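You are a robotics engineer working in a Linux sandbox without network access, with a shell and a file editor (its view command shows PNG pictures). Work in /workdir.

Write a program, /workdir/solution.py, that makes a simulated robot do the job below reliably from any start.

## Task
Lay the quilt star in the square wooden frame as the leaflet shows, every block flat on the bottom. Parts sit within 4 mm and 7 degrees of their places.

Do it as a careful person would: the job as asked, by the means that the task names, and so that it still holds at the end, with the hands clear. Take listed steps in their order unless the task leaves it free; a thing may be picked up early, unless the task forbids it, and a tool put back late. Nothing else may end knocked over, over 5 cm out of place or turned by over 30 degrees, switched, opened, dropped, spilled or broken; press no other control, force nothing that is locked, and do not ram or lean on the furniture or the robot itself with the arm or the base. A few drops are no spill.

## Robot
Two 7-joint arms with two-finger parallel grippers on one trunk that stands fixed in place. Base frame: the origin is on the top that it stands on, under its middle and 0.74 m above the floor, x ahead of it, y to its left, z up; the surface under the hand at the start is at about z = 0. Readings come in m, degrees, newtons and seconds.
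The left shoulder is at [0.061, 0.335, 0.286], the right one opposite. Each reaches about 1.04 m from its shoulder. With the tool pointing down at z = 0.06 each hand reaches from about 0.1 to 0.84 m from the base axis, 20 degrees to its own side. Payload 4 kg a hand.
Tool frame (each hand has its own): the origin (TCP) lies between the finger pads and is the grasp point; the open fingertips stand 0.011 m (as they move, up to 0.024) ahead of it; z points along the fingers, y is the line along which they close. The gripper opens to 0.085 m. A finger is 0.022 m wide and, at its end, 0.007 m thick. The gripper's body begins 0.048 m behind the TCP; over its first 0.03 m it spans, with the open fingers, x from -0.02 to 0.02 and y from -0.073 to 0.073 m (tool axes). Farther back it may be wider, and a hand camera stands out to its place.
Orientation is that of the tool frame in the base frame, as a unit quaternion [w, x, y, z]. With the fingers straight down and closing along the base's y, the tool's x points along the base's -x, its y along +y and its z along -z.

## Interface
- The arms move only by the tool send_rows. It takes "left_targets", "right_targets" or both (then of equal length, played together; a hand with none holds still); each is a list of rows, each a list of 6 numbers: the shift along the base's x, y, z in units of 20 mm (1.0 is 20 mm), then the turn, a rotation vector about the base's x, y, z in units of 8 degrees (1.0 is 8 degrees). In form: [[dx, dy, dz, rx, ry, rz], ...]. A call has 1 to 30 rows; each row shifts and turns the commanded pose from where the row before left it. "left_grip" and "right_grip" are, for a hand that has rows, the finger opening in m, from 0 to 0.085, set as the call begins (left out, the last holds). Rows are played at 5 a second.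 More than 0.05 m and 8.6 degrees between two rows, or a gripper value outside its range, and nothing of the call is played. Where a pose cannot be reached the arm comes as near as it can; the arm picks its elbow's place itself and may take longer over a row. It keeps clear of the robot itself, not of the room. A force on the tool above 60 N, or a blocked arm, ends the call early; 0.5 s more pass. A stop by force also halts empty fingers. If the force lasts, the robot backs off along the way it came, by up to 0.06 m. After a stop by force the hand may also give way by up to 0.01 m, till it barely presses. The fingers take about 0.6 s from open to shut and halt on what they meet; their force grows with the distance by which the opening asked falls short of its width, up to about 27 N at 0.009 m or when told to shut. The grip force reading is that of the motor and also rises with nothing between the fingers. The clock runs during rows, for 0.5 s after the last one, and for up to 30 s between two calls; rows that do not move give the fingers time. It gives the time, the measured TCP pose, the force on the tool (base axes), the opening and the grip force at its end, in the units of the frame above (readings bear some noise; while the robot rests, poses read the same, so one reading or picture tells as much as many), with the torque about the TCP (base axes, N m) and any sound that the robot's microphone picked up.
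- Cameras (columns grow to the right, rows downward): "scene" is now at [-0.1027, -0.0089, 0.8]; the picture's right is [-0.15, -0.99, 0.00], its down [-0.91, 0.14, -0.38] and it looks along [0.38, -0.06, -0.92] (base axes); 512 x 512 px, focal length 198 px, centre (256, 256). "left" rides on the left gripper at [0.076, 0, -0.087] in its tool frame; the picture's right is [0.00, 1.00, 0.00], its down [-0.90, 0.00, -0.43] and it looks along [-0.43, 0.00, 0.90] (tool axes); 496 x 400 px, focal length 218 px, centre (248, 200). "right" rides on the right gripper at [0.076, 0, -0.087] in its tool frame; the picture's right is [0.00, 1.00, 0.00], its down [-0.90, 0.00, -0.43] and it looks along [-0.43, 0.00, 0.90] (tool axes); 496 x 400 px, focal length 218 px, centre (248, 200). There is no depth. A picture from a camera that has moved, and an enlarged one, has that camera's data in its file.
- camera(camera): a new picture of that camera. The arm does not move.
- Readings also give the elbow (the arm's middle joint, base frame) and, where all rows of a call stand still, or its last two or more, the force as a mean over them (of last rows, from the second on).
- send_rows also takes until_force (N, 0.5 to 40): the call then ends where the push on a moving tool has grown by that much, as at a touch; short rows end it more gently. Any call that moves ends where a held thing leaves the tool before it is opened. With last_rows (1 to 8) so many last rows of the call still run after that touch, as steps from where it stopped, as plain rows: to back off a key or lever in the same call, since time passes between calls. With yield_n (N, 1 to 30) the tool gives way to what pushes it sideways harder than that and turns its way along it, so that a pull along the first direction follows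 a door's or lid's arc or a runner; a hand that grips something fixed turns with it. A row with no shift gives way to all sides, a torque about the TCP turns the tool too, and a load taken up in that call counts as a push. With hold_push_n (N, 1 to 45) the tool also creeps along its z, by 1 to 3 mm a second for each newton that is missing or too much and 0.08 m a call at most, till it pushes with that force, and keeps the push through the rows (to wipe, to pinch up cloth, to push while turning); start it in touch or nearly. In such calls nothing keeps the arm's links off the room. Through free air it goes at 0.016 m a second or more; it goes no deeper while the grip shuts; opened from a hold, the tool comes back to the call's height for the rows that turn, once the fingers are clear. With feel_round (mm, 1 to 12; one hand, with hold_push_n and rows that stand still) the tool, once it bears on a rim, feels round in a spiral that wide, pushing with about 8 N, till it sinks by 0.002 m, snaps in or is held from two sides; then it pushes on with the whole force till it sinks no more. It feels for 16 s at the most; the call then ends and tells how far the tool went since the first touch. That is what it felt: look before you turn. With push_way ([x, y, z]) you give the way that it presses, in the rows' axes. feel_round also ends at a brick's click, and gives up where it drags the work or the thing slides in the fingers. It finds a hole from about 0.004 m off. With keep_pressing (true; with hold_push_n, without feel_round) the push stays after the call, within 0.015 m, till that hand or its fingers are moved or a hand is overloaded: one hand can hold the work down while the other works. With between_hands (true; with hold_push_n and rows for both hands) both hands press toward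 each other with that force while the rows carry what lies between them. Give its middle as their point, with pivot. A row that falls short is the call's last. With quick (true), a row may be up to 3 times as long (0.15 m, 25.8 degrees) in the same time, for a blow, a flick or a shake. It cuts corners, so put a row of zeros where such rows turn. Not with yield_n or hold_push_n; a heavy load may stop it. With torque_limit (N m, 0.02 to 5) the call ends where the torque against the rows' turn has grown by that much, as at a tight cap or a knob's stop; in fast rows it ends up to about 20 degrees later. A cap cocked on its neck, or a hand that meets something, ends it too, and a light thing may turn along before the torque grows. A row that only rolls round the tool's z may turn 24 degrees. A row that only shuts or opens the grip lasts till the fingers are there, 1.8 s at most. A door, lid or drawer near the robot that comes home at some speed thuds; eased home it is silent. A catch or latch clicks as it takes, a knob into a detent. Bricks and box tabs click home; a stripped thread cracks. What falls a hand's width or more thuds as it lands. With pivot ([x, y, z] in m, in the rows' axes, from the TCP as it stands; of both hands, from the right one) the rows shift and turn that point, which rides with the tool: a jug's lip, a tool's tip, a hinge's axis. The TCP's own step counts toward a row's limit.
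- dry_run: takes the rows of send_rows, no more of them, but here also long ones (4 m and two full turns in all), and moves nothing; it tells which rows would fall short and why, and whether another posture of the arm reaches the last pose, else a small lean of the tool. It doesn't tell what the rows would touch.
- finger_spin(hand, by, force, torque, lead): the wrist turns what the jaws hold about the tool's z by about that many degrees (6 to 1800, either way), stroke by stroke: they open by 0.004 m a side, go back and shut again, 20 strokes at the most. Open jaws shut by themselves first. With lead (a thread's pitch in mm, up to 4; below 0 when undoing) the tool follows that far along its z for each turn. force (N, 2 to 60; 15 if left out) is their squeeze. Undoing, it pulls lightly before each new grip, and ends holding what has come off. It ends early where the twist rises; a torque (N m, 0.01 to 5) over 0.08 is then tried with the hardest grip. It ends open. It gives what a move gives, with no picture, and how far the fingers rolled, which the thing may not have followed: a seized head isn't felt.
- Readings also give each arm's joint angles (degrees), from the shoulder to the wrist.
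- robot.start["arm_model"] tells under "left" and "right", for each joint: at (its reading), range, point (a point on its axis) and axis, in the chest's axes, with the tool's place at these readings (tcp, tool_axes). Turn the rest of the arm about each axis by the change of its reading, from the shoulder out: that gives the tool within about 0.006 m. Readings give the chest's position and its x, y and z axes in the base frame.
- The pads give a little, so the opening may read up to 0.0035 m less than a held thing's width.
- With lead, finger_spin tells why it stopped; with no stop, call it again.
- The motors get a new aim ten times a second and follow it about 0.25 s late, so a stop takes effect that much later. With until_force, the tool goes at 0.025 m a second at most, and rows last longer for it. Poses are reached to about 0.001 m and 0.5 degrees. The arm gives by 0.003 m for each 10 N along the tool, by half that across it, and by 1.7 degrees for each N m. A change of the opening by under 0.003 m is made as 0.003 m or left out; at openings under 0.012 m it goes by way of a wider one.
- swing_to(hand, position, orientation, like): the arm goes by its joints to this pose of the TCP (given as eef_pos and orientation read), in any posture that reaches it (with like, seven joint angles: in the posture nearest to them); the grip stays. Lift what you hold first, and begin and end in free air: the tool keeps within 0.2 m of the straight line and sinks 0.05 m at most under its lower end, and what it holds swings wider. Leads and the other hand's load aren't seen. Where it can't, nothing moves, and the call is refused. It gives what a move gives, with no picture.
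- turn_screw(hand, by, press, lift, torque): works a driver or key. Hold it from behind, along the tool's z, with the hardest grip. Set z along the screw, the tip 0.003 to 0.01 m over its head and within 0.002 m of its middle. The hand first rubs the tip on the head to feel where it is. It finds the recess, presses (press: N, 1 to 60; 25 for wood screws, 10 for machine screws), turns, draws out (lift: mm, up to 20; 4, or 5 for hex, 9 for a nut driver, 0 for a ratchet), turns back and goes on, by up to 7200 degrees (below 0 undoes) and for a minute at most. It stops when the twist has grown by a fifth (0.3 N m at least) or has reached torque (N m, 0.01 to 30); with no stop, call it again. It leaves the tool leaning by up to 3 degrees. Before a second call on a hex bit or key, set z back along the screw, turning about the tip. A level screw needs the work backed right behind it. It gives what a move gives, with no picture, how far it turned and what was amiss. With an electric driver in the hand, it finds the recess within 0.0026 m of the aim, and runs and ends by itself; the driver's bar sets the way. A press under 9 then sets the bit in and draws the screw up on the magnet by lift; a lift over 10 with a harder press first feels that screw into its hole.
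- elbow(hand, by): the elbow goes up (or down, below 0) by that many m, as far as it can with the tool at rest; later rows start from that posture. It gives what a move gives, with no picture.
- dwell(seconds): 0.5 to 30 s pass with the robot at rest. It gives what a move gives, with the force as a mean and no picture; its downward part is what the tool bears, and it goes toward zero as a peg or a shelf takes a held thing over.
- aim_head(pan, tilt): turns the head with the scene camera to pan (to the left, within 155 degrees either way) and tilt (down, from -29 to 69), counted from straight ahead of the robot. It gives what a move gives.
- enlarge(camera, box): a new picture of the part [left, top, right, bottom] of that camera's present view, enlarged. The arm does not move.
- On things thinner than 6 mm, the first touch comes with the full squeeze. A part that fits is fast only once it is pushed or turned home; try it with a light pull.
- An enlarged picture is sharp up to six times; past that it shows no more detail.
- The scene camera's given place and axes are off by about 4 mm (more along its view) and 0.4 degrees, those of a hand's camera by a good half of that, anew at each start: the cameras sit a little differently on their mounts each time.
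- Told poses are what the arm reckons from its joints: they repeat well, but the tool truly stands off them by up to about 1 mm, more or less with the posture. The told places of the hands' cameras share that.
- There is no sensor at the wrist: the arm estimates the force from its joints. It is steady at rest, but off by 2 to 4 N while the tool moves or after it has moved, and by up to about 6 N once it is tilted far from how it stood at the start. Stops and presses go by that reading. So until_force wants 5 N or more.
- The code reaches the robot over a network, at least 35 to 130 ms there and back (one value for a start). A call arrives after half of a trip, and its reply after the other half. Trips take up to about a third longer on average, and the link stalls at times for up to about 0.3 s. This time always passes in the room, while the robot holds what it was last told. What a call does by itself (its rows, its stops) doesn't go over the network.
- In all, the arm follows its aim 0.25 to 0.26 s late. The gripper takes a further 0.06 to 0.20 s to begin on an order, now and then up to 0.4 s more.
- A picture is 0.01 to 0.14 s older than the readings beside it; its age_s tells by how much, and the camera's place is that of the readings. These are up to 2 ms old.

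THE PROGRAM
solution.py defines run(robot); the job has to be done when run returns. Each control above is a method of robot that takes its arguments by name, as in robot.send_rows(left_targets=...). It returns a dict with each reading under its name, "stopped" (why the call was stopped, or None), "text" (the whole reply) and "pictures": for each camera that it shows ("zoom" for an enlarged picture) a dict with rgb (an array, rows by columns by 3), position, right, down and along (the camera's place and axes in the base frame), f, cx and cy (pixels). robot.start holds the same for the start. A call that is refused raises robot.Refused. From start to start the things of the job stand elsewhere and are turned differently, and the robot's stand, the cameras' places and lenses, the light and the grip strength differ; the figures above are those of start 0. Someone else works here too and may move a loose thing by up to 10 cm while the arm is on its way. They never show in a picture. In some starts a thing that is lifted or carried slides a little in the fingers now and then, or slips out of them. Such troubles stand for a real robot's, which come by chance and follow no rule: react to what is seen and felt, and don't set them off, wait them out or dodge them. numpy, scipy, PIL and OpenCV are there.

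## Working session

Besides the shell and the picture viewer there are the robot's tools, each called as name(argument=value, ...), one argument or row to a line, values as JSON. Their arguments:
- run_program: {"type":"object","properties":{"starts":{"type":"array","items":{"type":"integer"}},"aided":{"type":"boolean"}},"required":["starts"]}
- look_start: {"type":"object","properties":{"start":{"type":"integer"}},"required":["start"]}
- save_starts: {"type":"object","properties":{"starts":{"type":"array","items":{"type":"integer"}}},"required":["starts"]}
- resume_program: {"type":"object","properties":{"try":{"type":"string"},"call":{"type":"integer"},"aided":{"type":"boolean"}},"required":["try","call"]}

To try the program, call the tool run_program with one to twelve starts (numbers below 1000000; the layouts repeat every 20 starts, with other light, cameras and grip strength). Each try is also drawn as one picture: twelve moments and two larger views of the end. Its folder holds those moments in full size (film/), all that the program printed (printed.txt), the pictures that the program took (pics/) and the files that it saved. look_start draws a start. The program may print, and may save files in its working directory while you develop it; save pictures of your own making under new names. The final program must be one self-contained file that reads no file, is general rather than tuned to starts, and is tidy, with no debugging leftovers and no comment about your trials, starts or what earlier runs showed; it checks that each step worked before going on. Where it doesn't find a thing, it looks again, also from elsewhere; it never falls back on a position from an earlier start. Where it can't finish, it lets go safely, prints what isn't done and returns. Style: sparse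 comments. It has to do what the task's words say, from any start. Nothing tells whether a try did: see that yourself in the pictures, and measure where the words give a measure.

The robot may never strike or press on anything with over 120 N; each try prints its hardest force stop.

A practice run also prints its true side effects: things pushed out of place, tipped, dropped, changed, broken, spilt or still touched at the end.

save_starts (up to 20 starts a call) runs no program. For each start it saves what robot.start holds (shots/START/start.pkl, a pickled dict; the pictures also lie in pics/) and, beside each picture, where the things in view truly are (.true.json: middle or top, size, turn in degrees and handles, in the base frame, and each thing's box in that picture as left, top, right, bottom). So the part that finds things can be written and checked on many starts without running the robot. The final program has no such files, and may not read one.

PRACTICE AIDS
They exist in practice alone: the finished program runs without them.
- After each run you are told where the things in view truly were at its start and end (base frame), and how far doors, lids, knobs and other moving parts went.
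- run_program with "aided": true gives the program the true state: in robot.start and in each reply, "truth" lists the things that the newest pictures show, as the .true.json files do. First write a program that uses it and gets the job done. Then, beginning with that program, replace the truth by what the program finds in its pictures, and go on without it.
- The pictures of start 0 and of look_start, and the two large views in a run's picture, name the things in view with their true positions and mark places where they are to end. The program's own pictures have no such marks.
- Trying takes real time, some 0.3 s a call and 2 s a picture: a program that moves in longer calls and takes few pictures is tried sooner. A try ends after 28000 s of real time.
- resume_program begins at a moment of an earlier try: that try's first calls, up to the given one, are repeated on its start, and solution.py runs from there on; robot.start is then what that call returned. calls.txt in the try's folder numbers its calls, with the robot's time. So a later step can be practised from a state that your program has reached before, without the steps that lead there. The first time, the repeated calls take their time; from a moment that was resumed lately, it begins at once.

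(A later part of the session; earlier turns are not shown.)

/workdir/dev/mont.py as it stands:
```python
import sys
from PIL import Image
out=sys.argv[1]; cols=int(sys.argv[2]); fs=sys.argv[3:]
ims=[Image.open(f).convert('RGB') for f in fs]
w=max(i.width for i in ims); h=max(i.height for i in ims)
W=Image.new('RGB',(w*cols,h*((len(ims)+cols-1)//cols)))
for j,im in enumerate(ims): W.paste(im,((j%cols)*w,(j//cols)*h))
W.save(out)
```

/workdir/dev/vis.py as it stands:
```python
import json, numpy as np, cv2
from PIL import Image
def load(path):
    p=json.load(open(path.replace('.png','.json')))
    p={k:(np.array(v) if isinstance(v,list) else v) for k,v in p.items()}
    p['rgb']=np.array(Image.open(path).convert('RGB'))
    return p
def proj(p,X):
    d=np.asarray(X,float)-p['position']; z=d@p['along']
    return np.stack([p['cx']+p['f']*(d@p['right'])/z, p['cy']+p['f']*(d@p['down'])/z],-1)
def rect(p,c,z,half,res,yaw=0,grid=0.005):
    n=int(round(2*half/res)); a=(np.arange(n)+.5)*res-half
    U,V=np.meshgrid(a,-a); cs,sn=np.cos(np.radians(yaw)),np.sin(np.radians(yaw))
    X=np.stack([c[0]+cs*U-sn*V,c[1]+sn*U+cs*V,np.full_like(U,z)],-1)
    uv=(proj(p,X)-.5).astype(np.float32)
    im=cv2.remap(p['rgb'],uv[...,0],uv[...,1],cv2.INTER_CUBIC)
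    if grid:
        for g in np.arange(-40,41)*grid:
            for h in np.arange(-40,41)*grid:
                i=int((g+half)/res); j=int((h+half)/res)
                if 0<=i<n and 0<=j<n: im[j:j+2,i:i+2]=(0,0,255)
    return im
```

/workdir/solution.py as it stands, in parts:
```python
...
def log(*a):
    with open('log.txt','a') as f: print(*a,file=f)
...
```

```bash
cd /workdir; ls runs/008_start1/ runs/008_start1/pics | grep -v json | tr '\n' ' '; grep -il "stopped\|leant" runs/008*/log.txt
```

```text
runs/008_start1/: calls.txt film film.png log.txt pics printed.txt solution.py  runs/008_start1/pics: 000_left.png 000_right.png 000_scene.png 006_scene.png 007_zoom.png 008_zoom.png 009_zoom.png 010_zoom.png 012_scene.png 014_scene.png 018_left.png 020_left.png 021_zoom.png 024_left.png 026_left.png 030_left.png 032_left.png 037_right.png 040_right.png 041_zoom.png 043_right.png 046_right.png runs/008_start7/log.txt
```

```bash
cd /workdir; grep -i "stopped\|leant" runs/008_start7/log.txt | sed 's/left_//g; s/right_//g' | cut -c1-900; P=runs/008_start1/pics; python3 dev/mont.py dev/a.png 3 $P/012_scene.png $P/014_scene.png $P/010_zoom.png $P/026_left.png $P/030_left.png $P/032_left.png
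```

```text
SWING [0.36 0.5  0.28] t: 11.3 | eef_pos: [0.3959, 0.1584, 0.3405] | orientation: [0.003, -0.294, 0.956, 0.001] | ft_force: [1.0, -0.7, -0.9] | moment: [0.09, 0.24, -0.09] | finger_gap: 0.0853 | gripper_force: 0.0 | joint angles: [12.1, 10.0, -18.2, 89.9, 3.5, 80.5, 115.1] | elbow: [0.13, 0.3209, 0.701] | the left forearm leant on something, up to 44 N | stops so far: 1 | stopped (left hand): the arm was blocked (forearm on something outside); the commanded pose is now the measured one
```

View /workdir/dev/a.png

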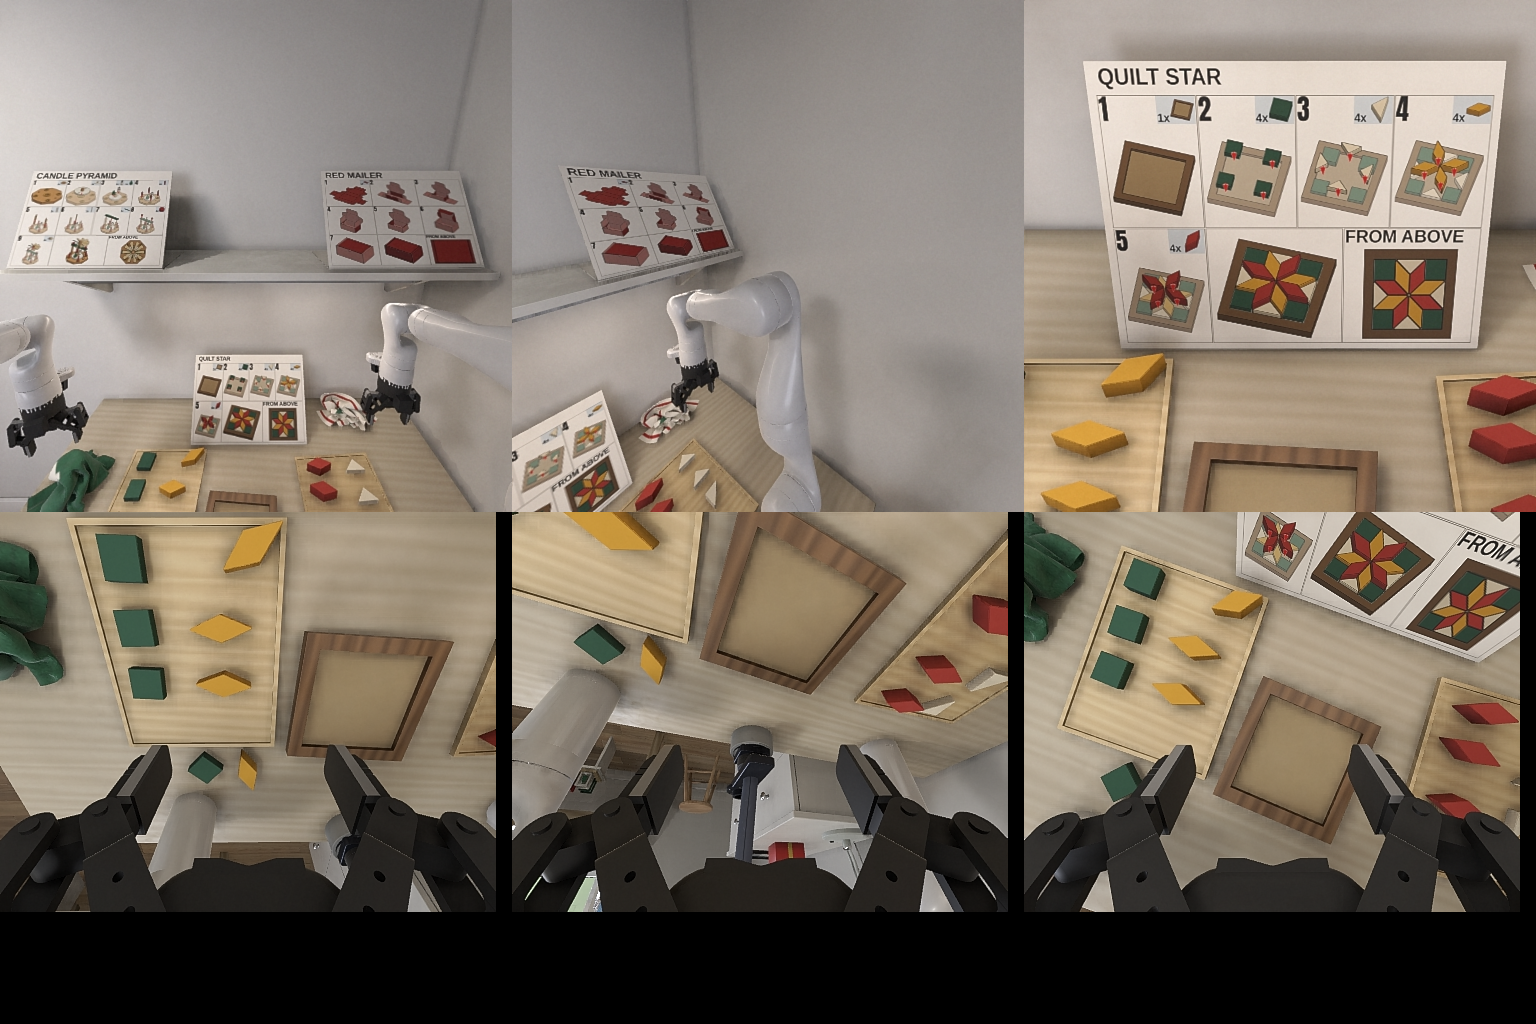

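```bash
cd /workdir; python3 - <<'EOF'
import sys; sys.path.insert(0,'dev')
from vis import *
import collections
S=collections.defaultdict(list)
def f(c): l=np.log(np.array(c,float)+6); return [l.mean(), l[0]-l[1], l[1]-l[2]]
for s in range(20):
  for c in ('scene','left','right'):
    p=load(f'shots/{s}/pics/000_{c}.png'); T=json.load(open(f'shots/{s}/pics/000_{c}.true.json'))['things']
    def at(X):
        u,v=proj(p,X); 
        if 2<u<p['rgb'].shape[1]-2 and 2<v<(512 if c=='scene' else 225): return f(p['rgb'][int(v)-1:int(v)+1,int(u)-1:int(u)+1].reshape(-1,3).mean(0))
    for t in T:
        if 'box' not in t or c=='scene': continue
        x,y,_=t['centre']; z=t['foot_top_z'][1]
        if 'frame' in t['name']:
            a=np.radians(t['yaw'])
            for k in range(4):
                S['rim'].append(at([x+.09*np.cos(a+k*np.pi/2),y+.09*np.sin(a+k*np.pi/2),z]))
            S['floor'].append(at([x,y,.014])); S['table'].append(at([x-.14,y,0]))
        else:
            S[t['name'][:3]].append(at([x,y,z]))
            if t['name'][:3]=='tri': S['tray'].append(at([x,y+0.05,.006]))
for k,v in S.items():
    v=np.array([a for a in v if a is not None]); print(k,len(v),' '.join(str(np.round(np.percentile(v[:,i],[2,50,98]),2)) for i in range(3)))
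P='runs/008_start1/pics/'
a=rect(load(P+'026_left.png'),[0.37,0.3],0.012,0.2,0.0005,-90,0.01)
b=rect(load(P+'046_right.png'),[0.37,-0.26],0.012,0.2,0.0005,-90,0.01)
Image.fromarray(np.hstack([a,b])).save('dev/a.png')
EOF
```

```text
rim 139 [4.   4.52 4.94] [0.19 0.25 0.33] [0.14 0.25 0.35]
floor 38 [4.37 4.84 5.12] [0.1  0.16 0.21] [0.21 0.27 0.33]
table 21 [4.76 5.03 5.24] [0.06 0.1  0.14] [0.09 0.14 0.21]
squ 74 [4.12 4.39 4.59] [-0.45 -0.37 -0.31] [0.12 0.19 0.25]
yel 94 [4.32 4.84 5.01] [0.22 0.29 0.34] [0.79 0.87 0.94]
tri 67 [4.79 5.21 5.39] [0.05 0.09 0.12] [0.1  0.14 0.18]
tray 68 [4.23 4.91 5.13] [0.13 0.18 0.92] [0.19 0.3  0.35]
red 50 [3.94 4.4  4.61] [0.87 0.93 0.98] [0.08 0.13 0.19]
```

View /workdir/dev/a.png

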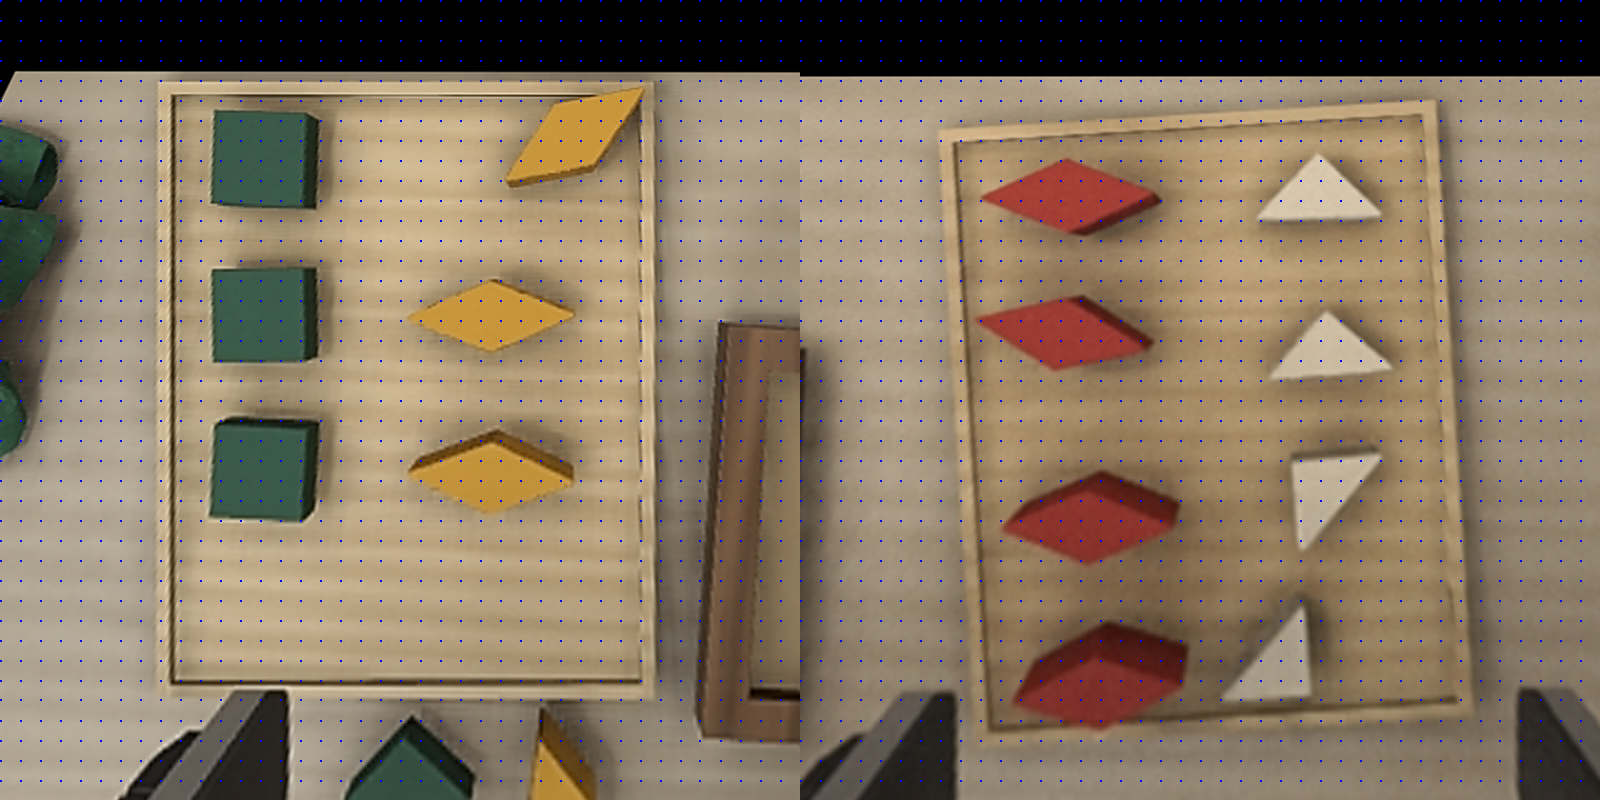

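```bash
cd /workdir && ls && cat dev/base.py && cat dev/vis.py && cat dev/mont.py && cat dev/show.sh && nproc && free -g
```

```text
dev
pics
runs
shots
solution.py
start0
import numpy as np
from scipy.spatial.transform import Rotation as Rot

def q2R(q):
    return Rot.from_quat([q[1], q[2], q[3], q[0]]).as_matrix()
def R2q(R):
    x, y, z, w = Rot.from_matrix(R).as_quat()
    return [float(w), float(x), float(y), float(z)]
def down(yaw, lean=0.0):
    return Rot.from_euler('z', yaw, degrees=True).as_matrix() @ np.diag([-1., 1, -1]) @ Rot.from_euler('y', lean, degrees=True).as_matrix()
def proj(p, X):
    d = np.array(X) - p['position']
    return p['cx'] + p['f']*d@p['right']/(d@p['along']), p['cy'] + p['f']*d@p['down']/(d@p['along'])
def short(r, h):
    keep = [l for l in r['text'].split('\n') if not l.startswith(('chest','head','right' if h=='left' else 'left'))]
    return ' | '.join(keep)
class H:
    def __init__(s, robot, h):
        s.robot, s.h = robot, h
        s.sync(robot.start)
    def sync(s, r):
        s.p = np.array(r[s.h+'_eef_pos']); s.R = q2R(r[s.h+'_orientation'])
    def rows(s, p, R, step=0.03, n=None):
        d = np.array(p)-s.p; w = Rot.from_matrix(R@s.R.T).as_rotvec(degrees=True)
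        n = n or max(1, int(np.ceil(max(np.linalg.norm(d)/step, np.linalg.norm(w)/8))))
        return [[float(v) for v in list(d/n/0.02)+list(w/n/8)]]*n
    def go(s, p, R=None, grip=None, step=0.03, n=None, say=True, **kw):
        R = s.R if R is None else R
        a = {s.h+'_targets': s.rows(p, R, step, n)}
        if grip is not None: a[s.h+'_grip'] = grip
        r = s.robot.send_rows(**a, **kw)
        if r['stopped']: s.sync(r)
        else: s.p, s.R = np.array(p, float), R
        if say: print('GO', np.round(p,4), short(r, s.h))
        return r
    def swing(s, p, R, **kw):
        r = s.robot.swing_to(hand=s.h, position=[float(v) for v in p], orientation=R2q(R), **kw)
        s.sync(r); print('SWING', np.round(p,4), short(r, s.h))
        return r
    def zoom(s, X, half):
        p = s.robot.camera(camera=s.h)['pictures'][s.h]
        u, v = proj(p, X)
        u = min(max(u,half),496-half); v = min(max(v,half),400-half)
        return s.robot.enlarge(camera=s.h, box=[int(u-half), int(v-half), int(u+half), int(v+half)])

def Rz(a):
    c, s = np.cos(a), np.sin(a); return np.array([[c,-s,0],[s,c,0],[0,0,1.]])
def Ry(a):
    c, s = np.cos(a), np.sin(a); return np.array([[c,0,s],[0,1.,0],[-s,0,c]])
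L1, L2, L3 = 0.4208, 0.3143, 0.3095
SIGN = {'left': np.array([-1,1,1,1,1,1,1]), 'right': np.array([1,1,-1,1,-1,1,-1])}
SH = {'left': np.array([0.06,0.33,0.2859]), 'right': np.array([0.06,-0.33,0.2859])}
def ik(h, p, R, sw=0.0):
    S = SH[h]; W = np.array(p) - L3*R[:,2]; d = np.linalg.norm(W-S); u = (W-S)/d
    a = (L1**2+d*d-L2**2)/(2*d); r = np.sqrt(max(L1**2-a*a,1e-9))
    up = np.array([0,0,1.])-u[2]*u; up /= np.linalg.norm(up); left = np.cross(up,u)
    E = S + a*u + r*(np.cos(np.radians(sw))*up+np.sin(np.radians(sw))*left)
    e = E-S; t1 = np.arctan2(e[1],e[0]); t2 = np.arccos(e[2]/np.linalg.norm(e))
    M = Rz(t1)@Ry(t2); f = M.T@(W-E); t3 = np.arctan2(f[1],f[0]); t4 = np.arccos(f[2]/np.linalg.norm(f))
    M = M@Rz(t3)@Ry(t4); z = M.T@R[:,2]; t5 = np.arctan2(z[1],z[0]); t6 = np.arccos(np.clip(z[2],-1,1))
    M = M@Rz(t5)@Ry(t6); x = -M.T@R[:,0]; t7 = np.arctan2(x[1],x[0])
    return [float(v) for v in np.degrees([t1,t2,t3,t4,t5,t6,t7])*SIGN[h]]
def swivel(h, r):
    S = SH[h]; W = np.array(r[h+'_eef_pos']) - L3*q2R(r[h+'_orientation'])[:,2]; u = (W-S)/np.linalg.norm(W-S)
    up = np.array([0,0,1.])-u[2]*u; up /= np.linalg.norm(up); left = np.cross(up,u); e = np.array(r[h+'_elbow'])-S
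    return round(float(np.degrees(np.arctan2(e@left,e@up))),1)
import json, numpy as np, cv2
from PIL import Image
def load(path):
    p=json.load(open(path.replace('.png','.json')))
    p={k:(np.array(v) if isinstance(v,list) else v) for k,v in p.items()}
    p['rgb']=np.array(Image.open(path).convert('RGB'))
    return p
def proj(p,X):
    d=np.asarray(X,float)-p['position']; z=d@p['along']
    return np.stack([p['cx']+p['f']*(d@p['right'])/z, p['cy']+p['f']*(d@p['down'])/z],-1)
def rect(p,c,z,half,res,yaw=0,grid=0.005):
    n=int(round(2*half/res)); a=(np.arange(n)+.5)*res-half
    U,V=np.meshgrid(a,-a); cs,sn=np.cos(np.radians(yaw)),np.sin(np.radians(yaw))
    X=np.stack([c[0]+cs*U-sn*V,c[1]+sn*U+cs*V,np.full_like(U,z)],-1)
    uv=(proj(p,X)-.5).astype(np.float32)
    im=cv2.remap(p['rgb'],uv[...,0],uv[...,1],cv2.INTER_CUBIC)
    if grid:
        for g in np.arange(-40,41)*grid:
            for h in np.arange(-40,41)*grid:
                i=int((g+half)/res); j=int((h+half)/res)
                if 0<=i<n and 0<=j<n: im[j:j+2,i:i+2]=(0,0,255)
    return im
import sys
from PIL import Image
out=sys.argv[1]; cols=int(sys.argv[2]); fs=sys.argv[3:]
ims=[Image.open(f).convert('RGB') for f in fs]
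w=max(i.width for i in ims); h=max(i.height for i in ims)
W=Image.new('RGB',(w*cols,h*((len(ims)+cols-1)//cols)))
for j,im in enumerate(ims): W.paste(im,((j%cols)*w,(j//cols)*h))
W.save(out)
D=${1:-$(ls -d /workdir/runs/* | tail -1)}; echo $D; cat $D/printed.txt | sed 's/left_//g; s/right_//g; s/joints allow a turn about the tool.s z of/allow/' | cut -c1-900
2
               total        used        free      shared  buff/cache   available
Mem:               3           0           3           0           0           3
Swap:              0           0           0
```

```bash
cd /workdir && cat solution.py | tail -80; ls runs; ls runs/008_start1/pics | head -50; ls shots/1 shots/1/pics; python3 -c "import sys,numpy,scipy,cv2;print(sys.version,numpy.__version__,scipy.__version__,cv2.__version__)"
```

```text
    def go(s, p, R=None, grip=None, step=0.03, n=None, say=True, **kw):
        R = s.R if R is None else R
        a = {s.h+'_targets': s.rows(p, R, step, n)}
        if grip is not None: a[s.h+'_grip'] = grip
        r = s.robot.send_rows(**a, **kw)
        if r['stopped']: s.sync(r)
        else: s.p, s.R = np.array(p, float), R
        if say: log('GO', np.round(p,4), short(r, s.h))
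        return r
    def swing(s, p, R, **kw):
        r = s.robot.swing_to(hand=s.h, position=[float(v) for v in p], orientation=R2q(R), **kw)
        s.sync(r); log('SWING', np.round(p,4), short(r, s.h))
        return r
    def zoom(s, X, half):
        p = s.robot.camera(camera=s.h)['pictures'][s.h]
        u, v = proj(p, X)
        u = min(max(u,half),496-half); v = min(max(v,half),400-half)
        return s.robot.enlarge(camera=s.h, box=[int(u-half), int(v-half), int(u+half), int(v+half)])

def Rz(a):
    c, s = np.cos(a), np.sin(a); return np.array([[c,-s,0],[s,c,0],[0,0,1.]])
def Ry(a):
    c, s = np.cos(a), np.sin(a); return np.array([[c,0,s],[0,1.,0],[-s,0,c]])
L1, L2, L3 = 0.4208, 0.3143, 0.3095
SIGN = {'left': np.array([-1,1,1,1,1,1,1]), 'right': np.array([1,1,-1,1,-1,1,-1])}
SH = {'left': np.array([0.06,0.33,0.2859]), 'right': np.array([0.06,-0.33,0.2859])}
def ik(h, p, R, sw=0.0):
    S = SH[h]; W = np.array(p) - L3*R[:,2]; d = np.linalg.norm(W-S); u = (W-S)/d
    a = (L1**2+d*d-L2**2)/(2*d); r = np.sqrt(max(L1**2-a*a,1e-9))
    up = np.array([0,0,1.])-u[2]*u; up /= np.linalg.norm(up); left = np.cross(up,u)
    E = S + a*u + r*(np.cos(np.radians(sw))*up+np.sin(np.radians(sw))*left)
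    e = E-S; t1 = np.arctan2(e[1],e[0]); t2 = np.arccos(e[2]/np.linalg.norm(e))
    M = Rz(t1)@Ry(t2); f = M.T@(W-E); t3 = np.arctan2(f[1],f[0]); t4 = np.arccos(f[2]/np.linalg.norm(f))
    M = M@Rz(t3)@Ry(t4); z = M.T@R[:,2]; t5 = np.arctan2(z[1],z[0]); t6 = np.arccos(np.clip(z[2],-1,1))
    M = M@Rz(t5)@Ry(t6); x = -M.T@R[:,0]; t7 = np.arctan2(x[1],x[0])
    return [float(v) for v in np.degrees([t1,t2,t3,t4,t5,t6,t7])*SIGN[h]]
def swivel(h, r):
    S = SH[h]; W = np.array(r[h+'_eef_pos']) - L3*q2R(r[h+'_orientation'])[:,2]; u = (W-S)/np.linalg.norm(W-S)
    up = np.array([0,0,1.])-u[2]*u; up /= np.linalg.norm(up); left = np.cross(up,u); e = np.array(r[h+'_elbow'])-S
    return round(float(np.degrees(np.arctan2(e@left,e@up))),1)
def log(*a):
    with open('log.txt','a') as f: print(*a,file=f)
def run(robot):
    import json
    L = H(robot,'left'); R = H(robot,'right')
    T = robot.start['truth']
    fr = [t for t in T if 'frame' in t['name']][0]['centre']
    def Y(A,y):
        cur=np.degrees(np.arctan2(-A.R[1,0],-A.R[0,0]))%360
        for a in np.linspace(cur,y,4)[1:]: yield a
    def trav(A,p,y):
        p0=A.p.copy(); rows=[]
        for k,a in enumerate(list(Y(A,y))):
            q=p0+(np.array(p)-p0)*(k+1)/3; rows+=A.rows(q,down(a),0.045); A.p,A.R=q,down(a)
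        r=robot.send_rows(**{A.h+'_targets':rows}); log(short(r,A.h)); return r
    R.swing([0.42,-0.36,0.28],down(180),like=ik('right',[0.42,-0.36,0.28],down(180)))
    L.swing([0.36,0.50,0.28],down(200),like=ik('left',[0.36,0.50,0.28],down(200)))
    robot.aim_head(pan=0,tilt=62)
    p=robot.camera(camera='scene')['pictures']['scene']
    for y in (0.3,-0.03,-0.36):
        u,v=proj(p,[0.3,y,0]); h=p['f']*0.3
        robot.enlarge(camera='scene',box=[int(u-h),int(v-h),int(u+h),int(v+h)])
    u,v=proj(p,[0.6,fr[1],0.1]); h=p['f']*0.3
    robot.enlarge(camera='scene',box=[int(u-h),int(v-h),int(u+h),int(v+h)])
    if robot.start['head pan, tilt'][0]==3.9:
        robot.aim_head(pan=0,tilt=15); robot.camera(camera='scene')
        robot.aim_head(pan=-50,tilt=15); robot.camera(camera='scene')
        robot.aim_head(pan=0,tilt=62)
    for A,park,py in ((L,[0.36,0.50,0.28],200),(R,[0.42,-0.36,0.28],180)):
        az=np.degrees(np.arctan2(fr[1]-SH[A.h][1],fr[0]-0.06))
        for rel,z in ((-90,0.2),(0,0.16),(90,0.2)):
            y=180+az+rel
            c=np.array([fr[0],fr[1],z])+0.025*np.array([np.cos(np.radians(y)),np.sin(np.radians(y)),0])
            trav(A,c,y); robot.camera(camera=A.h)
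            if rel==0: robot.enlarge(camera=A.h,box=[93,0,403,250])
        trav(A,[0.36,0.22 if A is L else -0.28,0.24],180); robot.camera(camera=A.h)
        if robot.start['head pan, tilt'][0]==3.9 and A is L:
            trav(A,[0.33,0.1,0.25],200)
            A.go(A.p,down(200,-25)); robot.camera(camera=A.h); A.go(A.p,down(200,25)); robot.camera(camera=A.h); A.go(A.p,down(200))
        trav(A,park,py)
002_start1
003_start1
004_start1
005_start1
006_start0
006_start1
007_start0
007_start1
008_start1
008_start12
008_start19
008_start3
008_start5
008_start7
000_left.json
000_left.png
000_right.json
000_right.png
000_scene.json
000_scene.png
006_scene.json
006_scene.png
007_zoom.json
007_zoom.png
008_zoom.json
008_zoom.png
009_zoom.json
009_zoom.png
010_zoom.json
010_zoom.png
012_scene.json
012_scene.png
014_scene.json
014_scene.png
018_left.json
018_left.png
020_left.json
020_left.png
021_zoom.json
021_zoom.png
024_left.json
024_left.png
026_left.json
026_left.png
030_left.json
030_left.png
032_left.json
032_left.png
037_right.json
037_right.png
040_right.json
040_right.png
041_zoom.json
041_zoom.png
043_right.json
043_right.png
046_right.json
046_right.png
shots/1:
pics
start.pkl

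shots/1/pics:
000_left.json
000_left.png
000_left.true.json
000_right.json
000_right.png
000_right.true.json
000_scene.json
000_scene.png
000_scene.true.json
3.13.15 (main, Aug  5 2026, 12:25:43) [GCC 15.3.0] 2.3.5 1.16.1 4.12.0
```

```bash
cd /workdir && python3 dev/mont.py /tmp/m.png 2 runs/008_start1/pics/006_scene.png runs/008_start1/pics/007_zoom.png runs/008_start1/pics/008_zoom.png runs/008_start1/pics/009_zoom.png; cat shots/1/pics/000_scene.true.json | head -c 3000; cat runs/008_start1/pics/007_zoom.json
```

```text
{"time_s": 0.0, "things": [{"name": "square wooden frame", "centre": [0.302, 0.046, 0.011], "size": [0.2, 0.2, 0.022], "yaw": 176.0, "tilt": 0, "foot_top_z": [0.0, 0.022], "box": [222, 237, 280, 290]}, {"name": "square block", "centre": [0.174, 0.296, 0.009], "size": [0.045, 0.045, 0.017], "yaw": -133.0, "tilt": 0, "foot_top_z": [0.0, 0.017], "box": [173, 281, 191, 298]}, {"name": "square block", "centre": [0.337, 0.366, 0.015], "size": [0.045, 0.045, 0.017], "yaw": -93.0, "tilt": 0, "foot_top_z": [0.006, 0.023], "box": [166, 243, 181, 256]}, {"name": "square block", "centre": [0.413, 0.366, 0.015], "size": [0.045, 0.045, 0.017], "yaw": -89.0, "tilt": 0, "foot_top_z": [0.006, 0.023], "box": [171, 228, 185, 239]}, {"name": "square block", "centre": [0.489, 0.366, 0.015], "size": [0.045, 0.045, 0.017], "yaw": -92.0, "tilt": 0, "foot_top_z": [0.006, 0.023], "box": [175, 213, 189, 224]}, {"name": "triangle block", "centre": [0.239, -0.303, 0.015], "size": [0.06, 0.032, 0.017], "yaw": 139.0, "tilt": 0, "foot_top_z": [0.006, 0.023], "box": [336, 274, 349, 286]}, {"name": "triangle block", "centre": [0.331, -0.319, 0.015], "size": [0.06, 0.032, 0.017], "yaw": -40.0, "tilt": 0, "foot_top_z": [0.006, 0.023], "box": [342, 257, 354, 269]}, {"name": "triangle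 block", "centre": [0.398, -0.324, 0.015], "size": [0.06, 0.032, 0.017], "yaw": -86.0, "tilt": 0, "foot_top_z": [0.006, 0.023], "box": [338, 242, 354, 250]}, {"name": "triangle block", "centre": [0.474, -0.32, 0.015], "size": [0.06, 0.032, 0.017], "yaw": -89.0, "tilt": 0, "foot_top_z": [0.006, 0.023], "box": [335, 226, 351, 235]}, {"name": "yellow diamond block", "centre": [0.172, 0.22, 0.013], "size": [0.079, 0.035, 0.025], "yaw": -165.0, "tilt": 0, "foot_top_z": [0.0, 0.025], "box": [197, 280, 208, 302]}, {"name": "yellow diamond block", "centre": [0.337, 0.253, 0.019], "size": [0.079, 0.035, 0.025], "yaw": -93.0, "tilt": 0, "foot_top_z": [0.006, 0.031], "box": [191, 245, 211, 255]}, {"name": "yellow diamond block", "centre": [0.413, 0.253, 0.019], "size": [0.079, 0.035, 0.025], "yaw": -89.0, "tilt": 0, "foot_top_z": [0.006, 0.031], "box": [194, 229, 214, 239]}, {"name": "yellow diamond block", "centre": [0.499, 0.214, 0.019], "size": [0.079, 0.035, 0.025], "yaw": -56.0, "tilt": 0, "foot_top_z": [0.006, 0.031], "box": [208, 213, 225, 224]}, {"name": "red diamond block", "centre": [0.24, -0.216, 0.023], "size": [0.079, 0.035, 0.033], "yaw": -85.0, "tilt": 0, "foot_top_z": [0.006, 0.039], "box": [310, 274, 333, 286]}, {"name": "red diamond block", "centre": [0.316, -0.212, 0.023], "size": [0.079, 0.035, 0.033], "yaw": -90.0, "tilt": 0, "foot_top_z": [0.006, 0.039], "box": [308, 256, 331, 267]}, {"name": "red diamond block", "centre": [0.405, -0.2, 0.023], "size": [0.079, 0.035, 0.033], "yaw": 80.0, "tilt": 0, "foot_top_z": [0.006, 0.039], "box": [304, 236, 325, 247]}]}{"position": [-0.0951, 0.0001, 0.806], "right": [0.0018, -1.0, 0.0], "down": [-0.8827, -0.0016, -0.47], "along": [0.47, 0.0009, -0.8827], "f": 854.3, "cx": 542.1, "cy": 229.6, "age_s": 0.028}
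```

View /tmp/m.png

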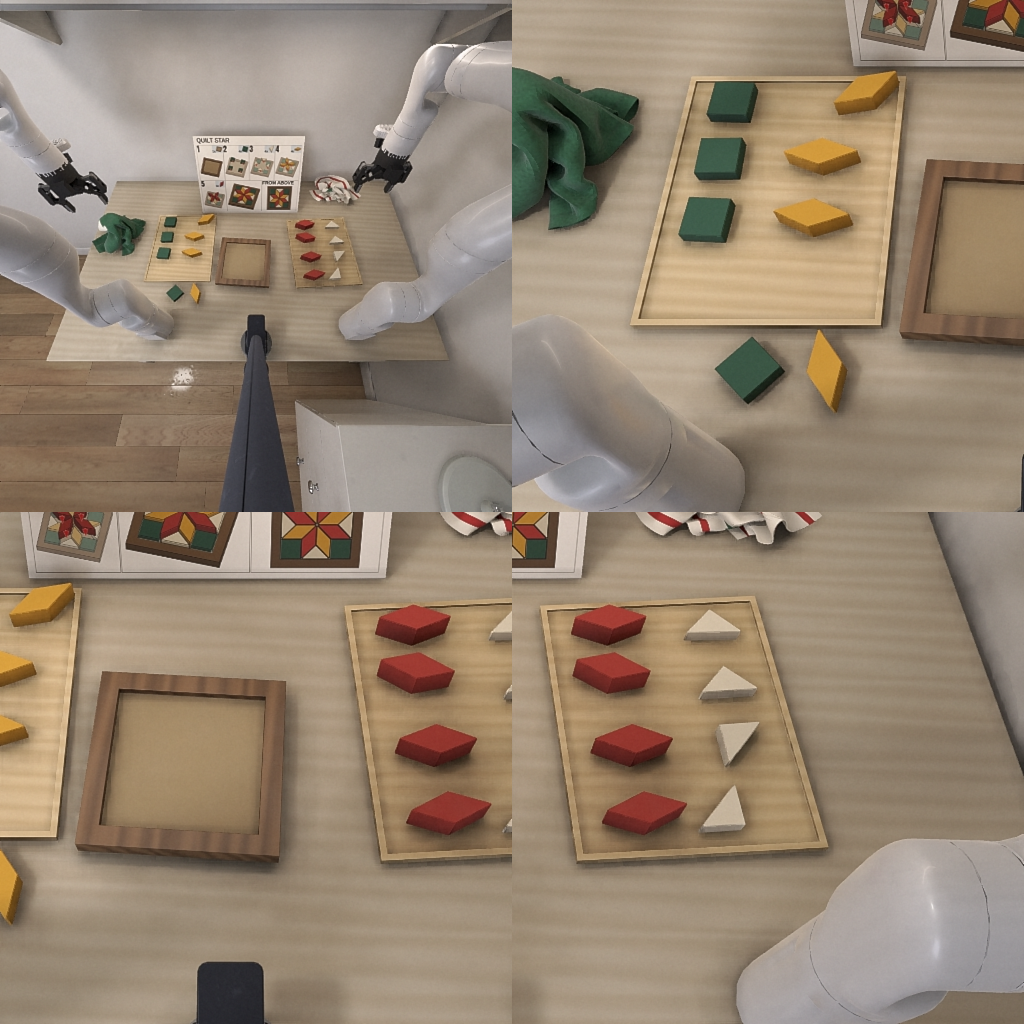

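```bash
cd /workdir && P=runs/007_start1/pics; ls $P/*.png | xargs -n1 basename | tr '\n' ' '; Q=runs/008_start1/pics; python3 dev/mont.py /tmp/m.png 3 $Q/018_left.png $Q/020_left.png $Q/021_zoom.png $P/011_*.png $P/012_*.png $P/016_*.png $P/051_*.png $P/055_*.png $P/074_*.png
```

```text
000_left.png 000_right.png 000_scene.png 006_left.png 007_zoom.png 011_left.png 012_zoom.png 015_left.png 016_zoom.png 017_left.png 018_zoom.png 025_left.png 026_zoom.png 031_left.png 032_zoom.png 034_left.png 035_zoom.png 036_left.png 037_zoom.png 045_right.png 046_zoom.png 050_right.png 051_zoom.png 054_right.png 055_zoom.png 056_right.png 057_zoom.png 064_right.png 065_zoom.png 070_right.png 071_zoom.png 073_right.png 074_zoom.png 075_right.png 076_zoom.png 083_scene.png 
```

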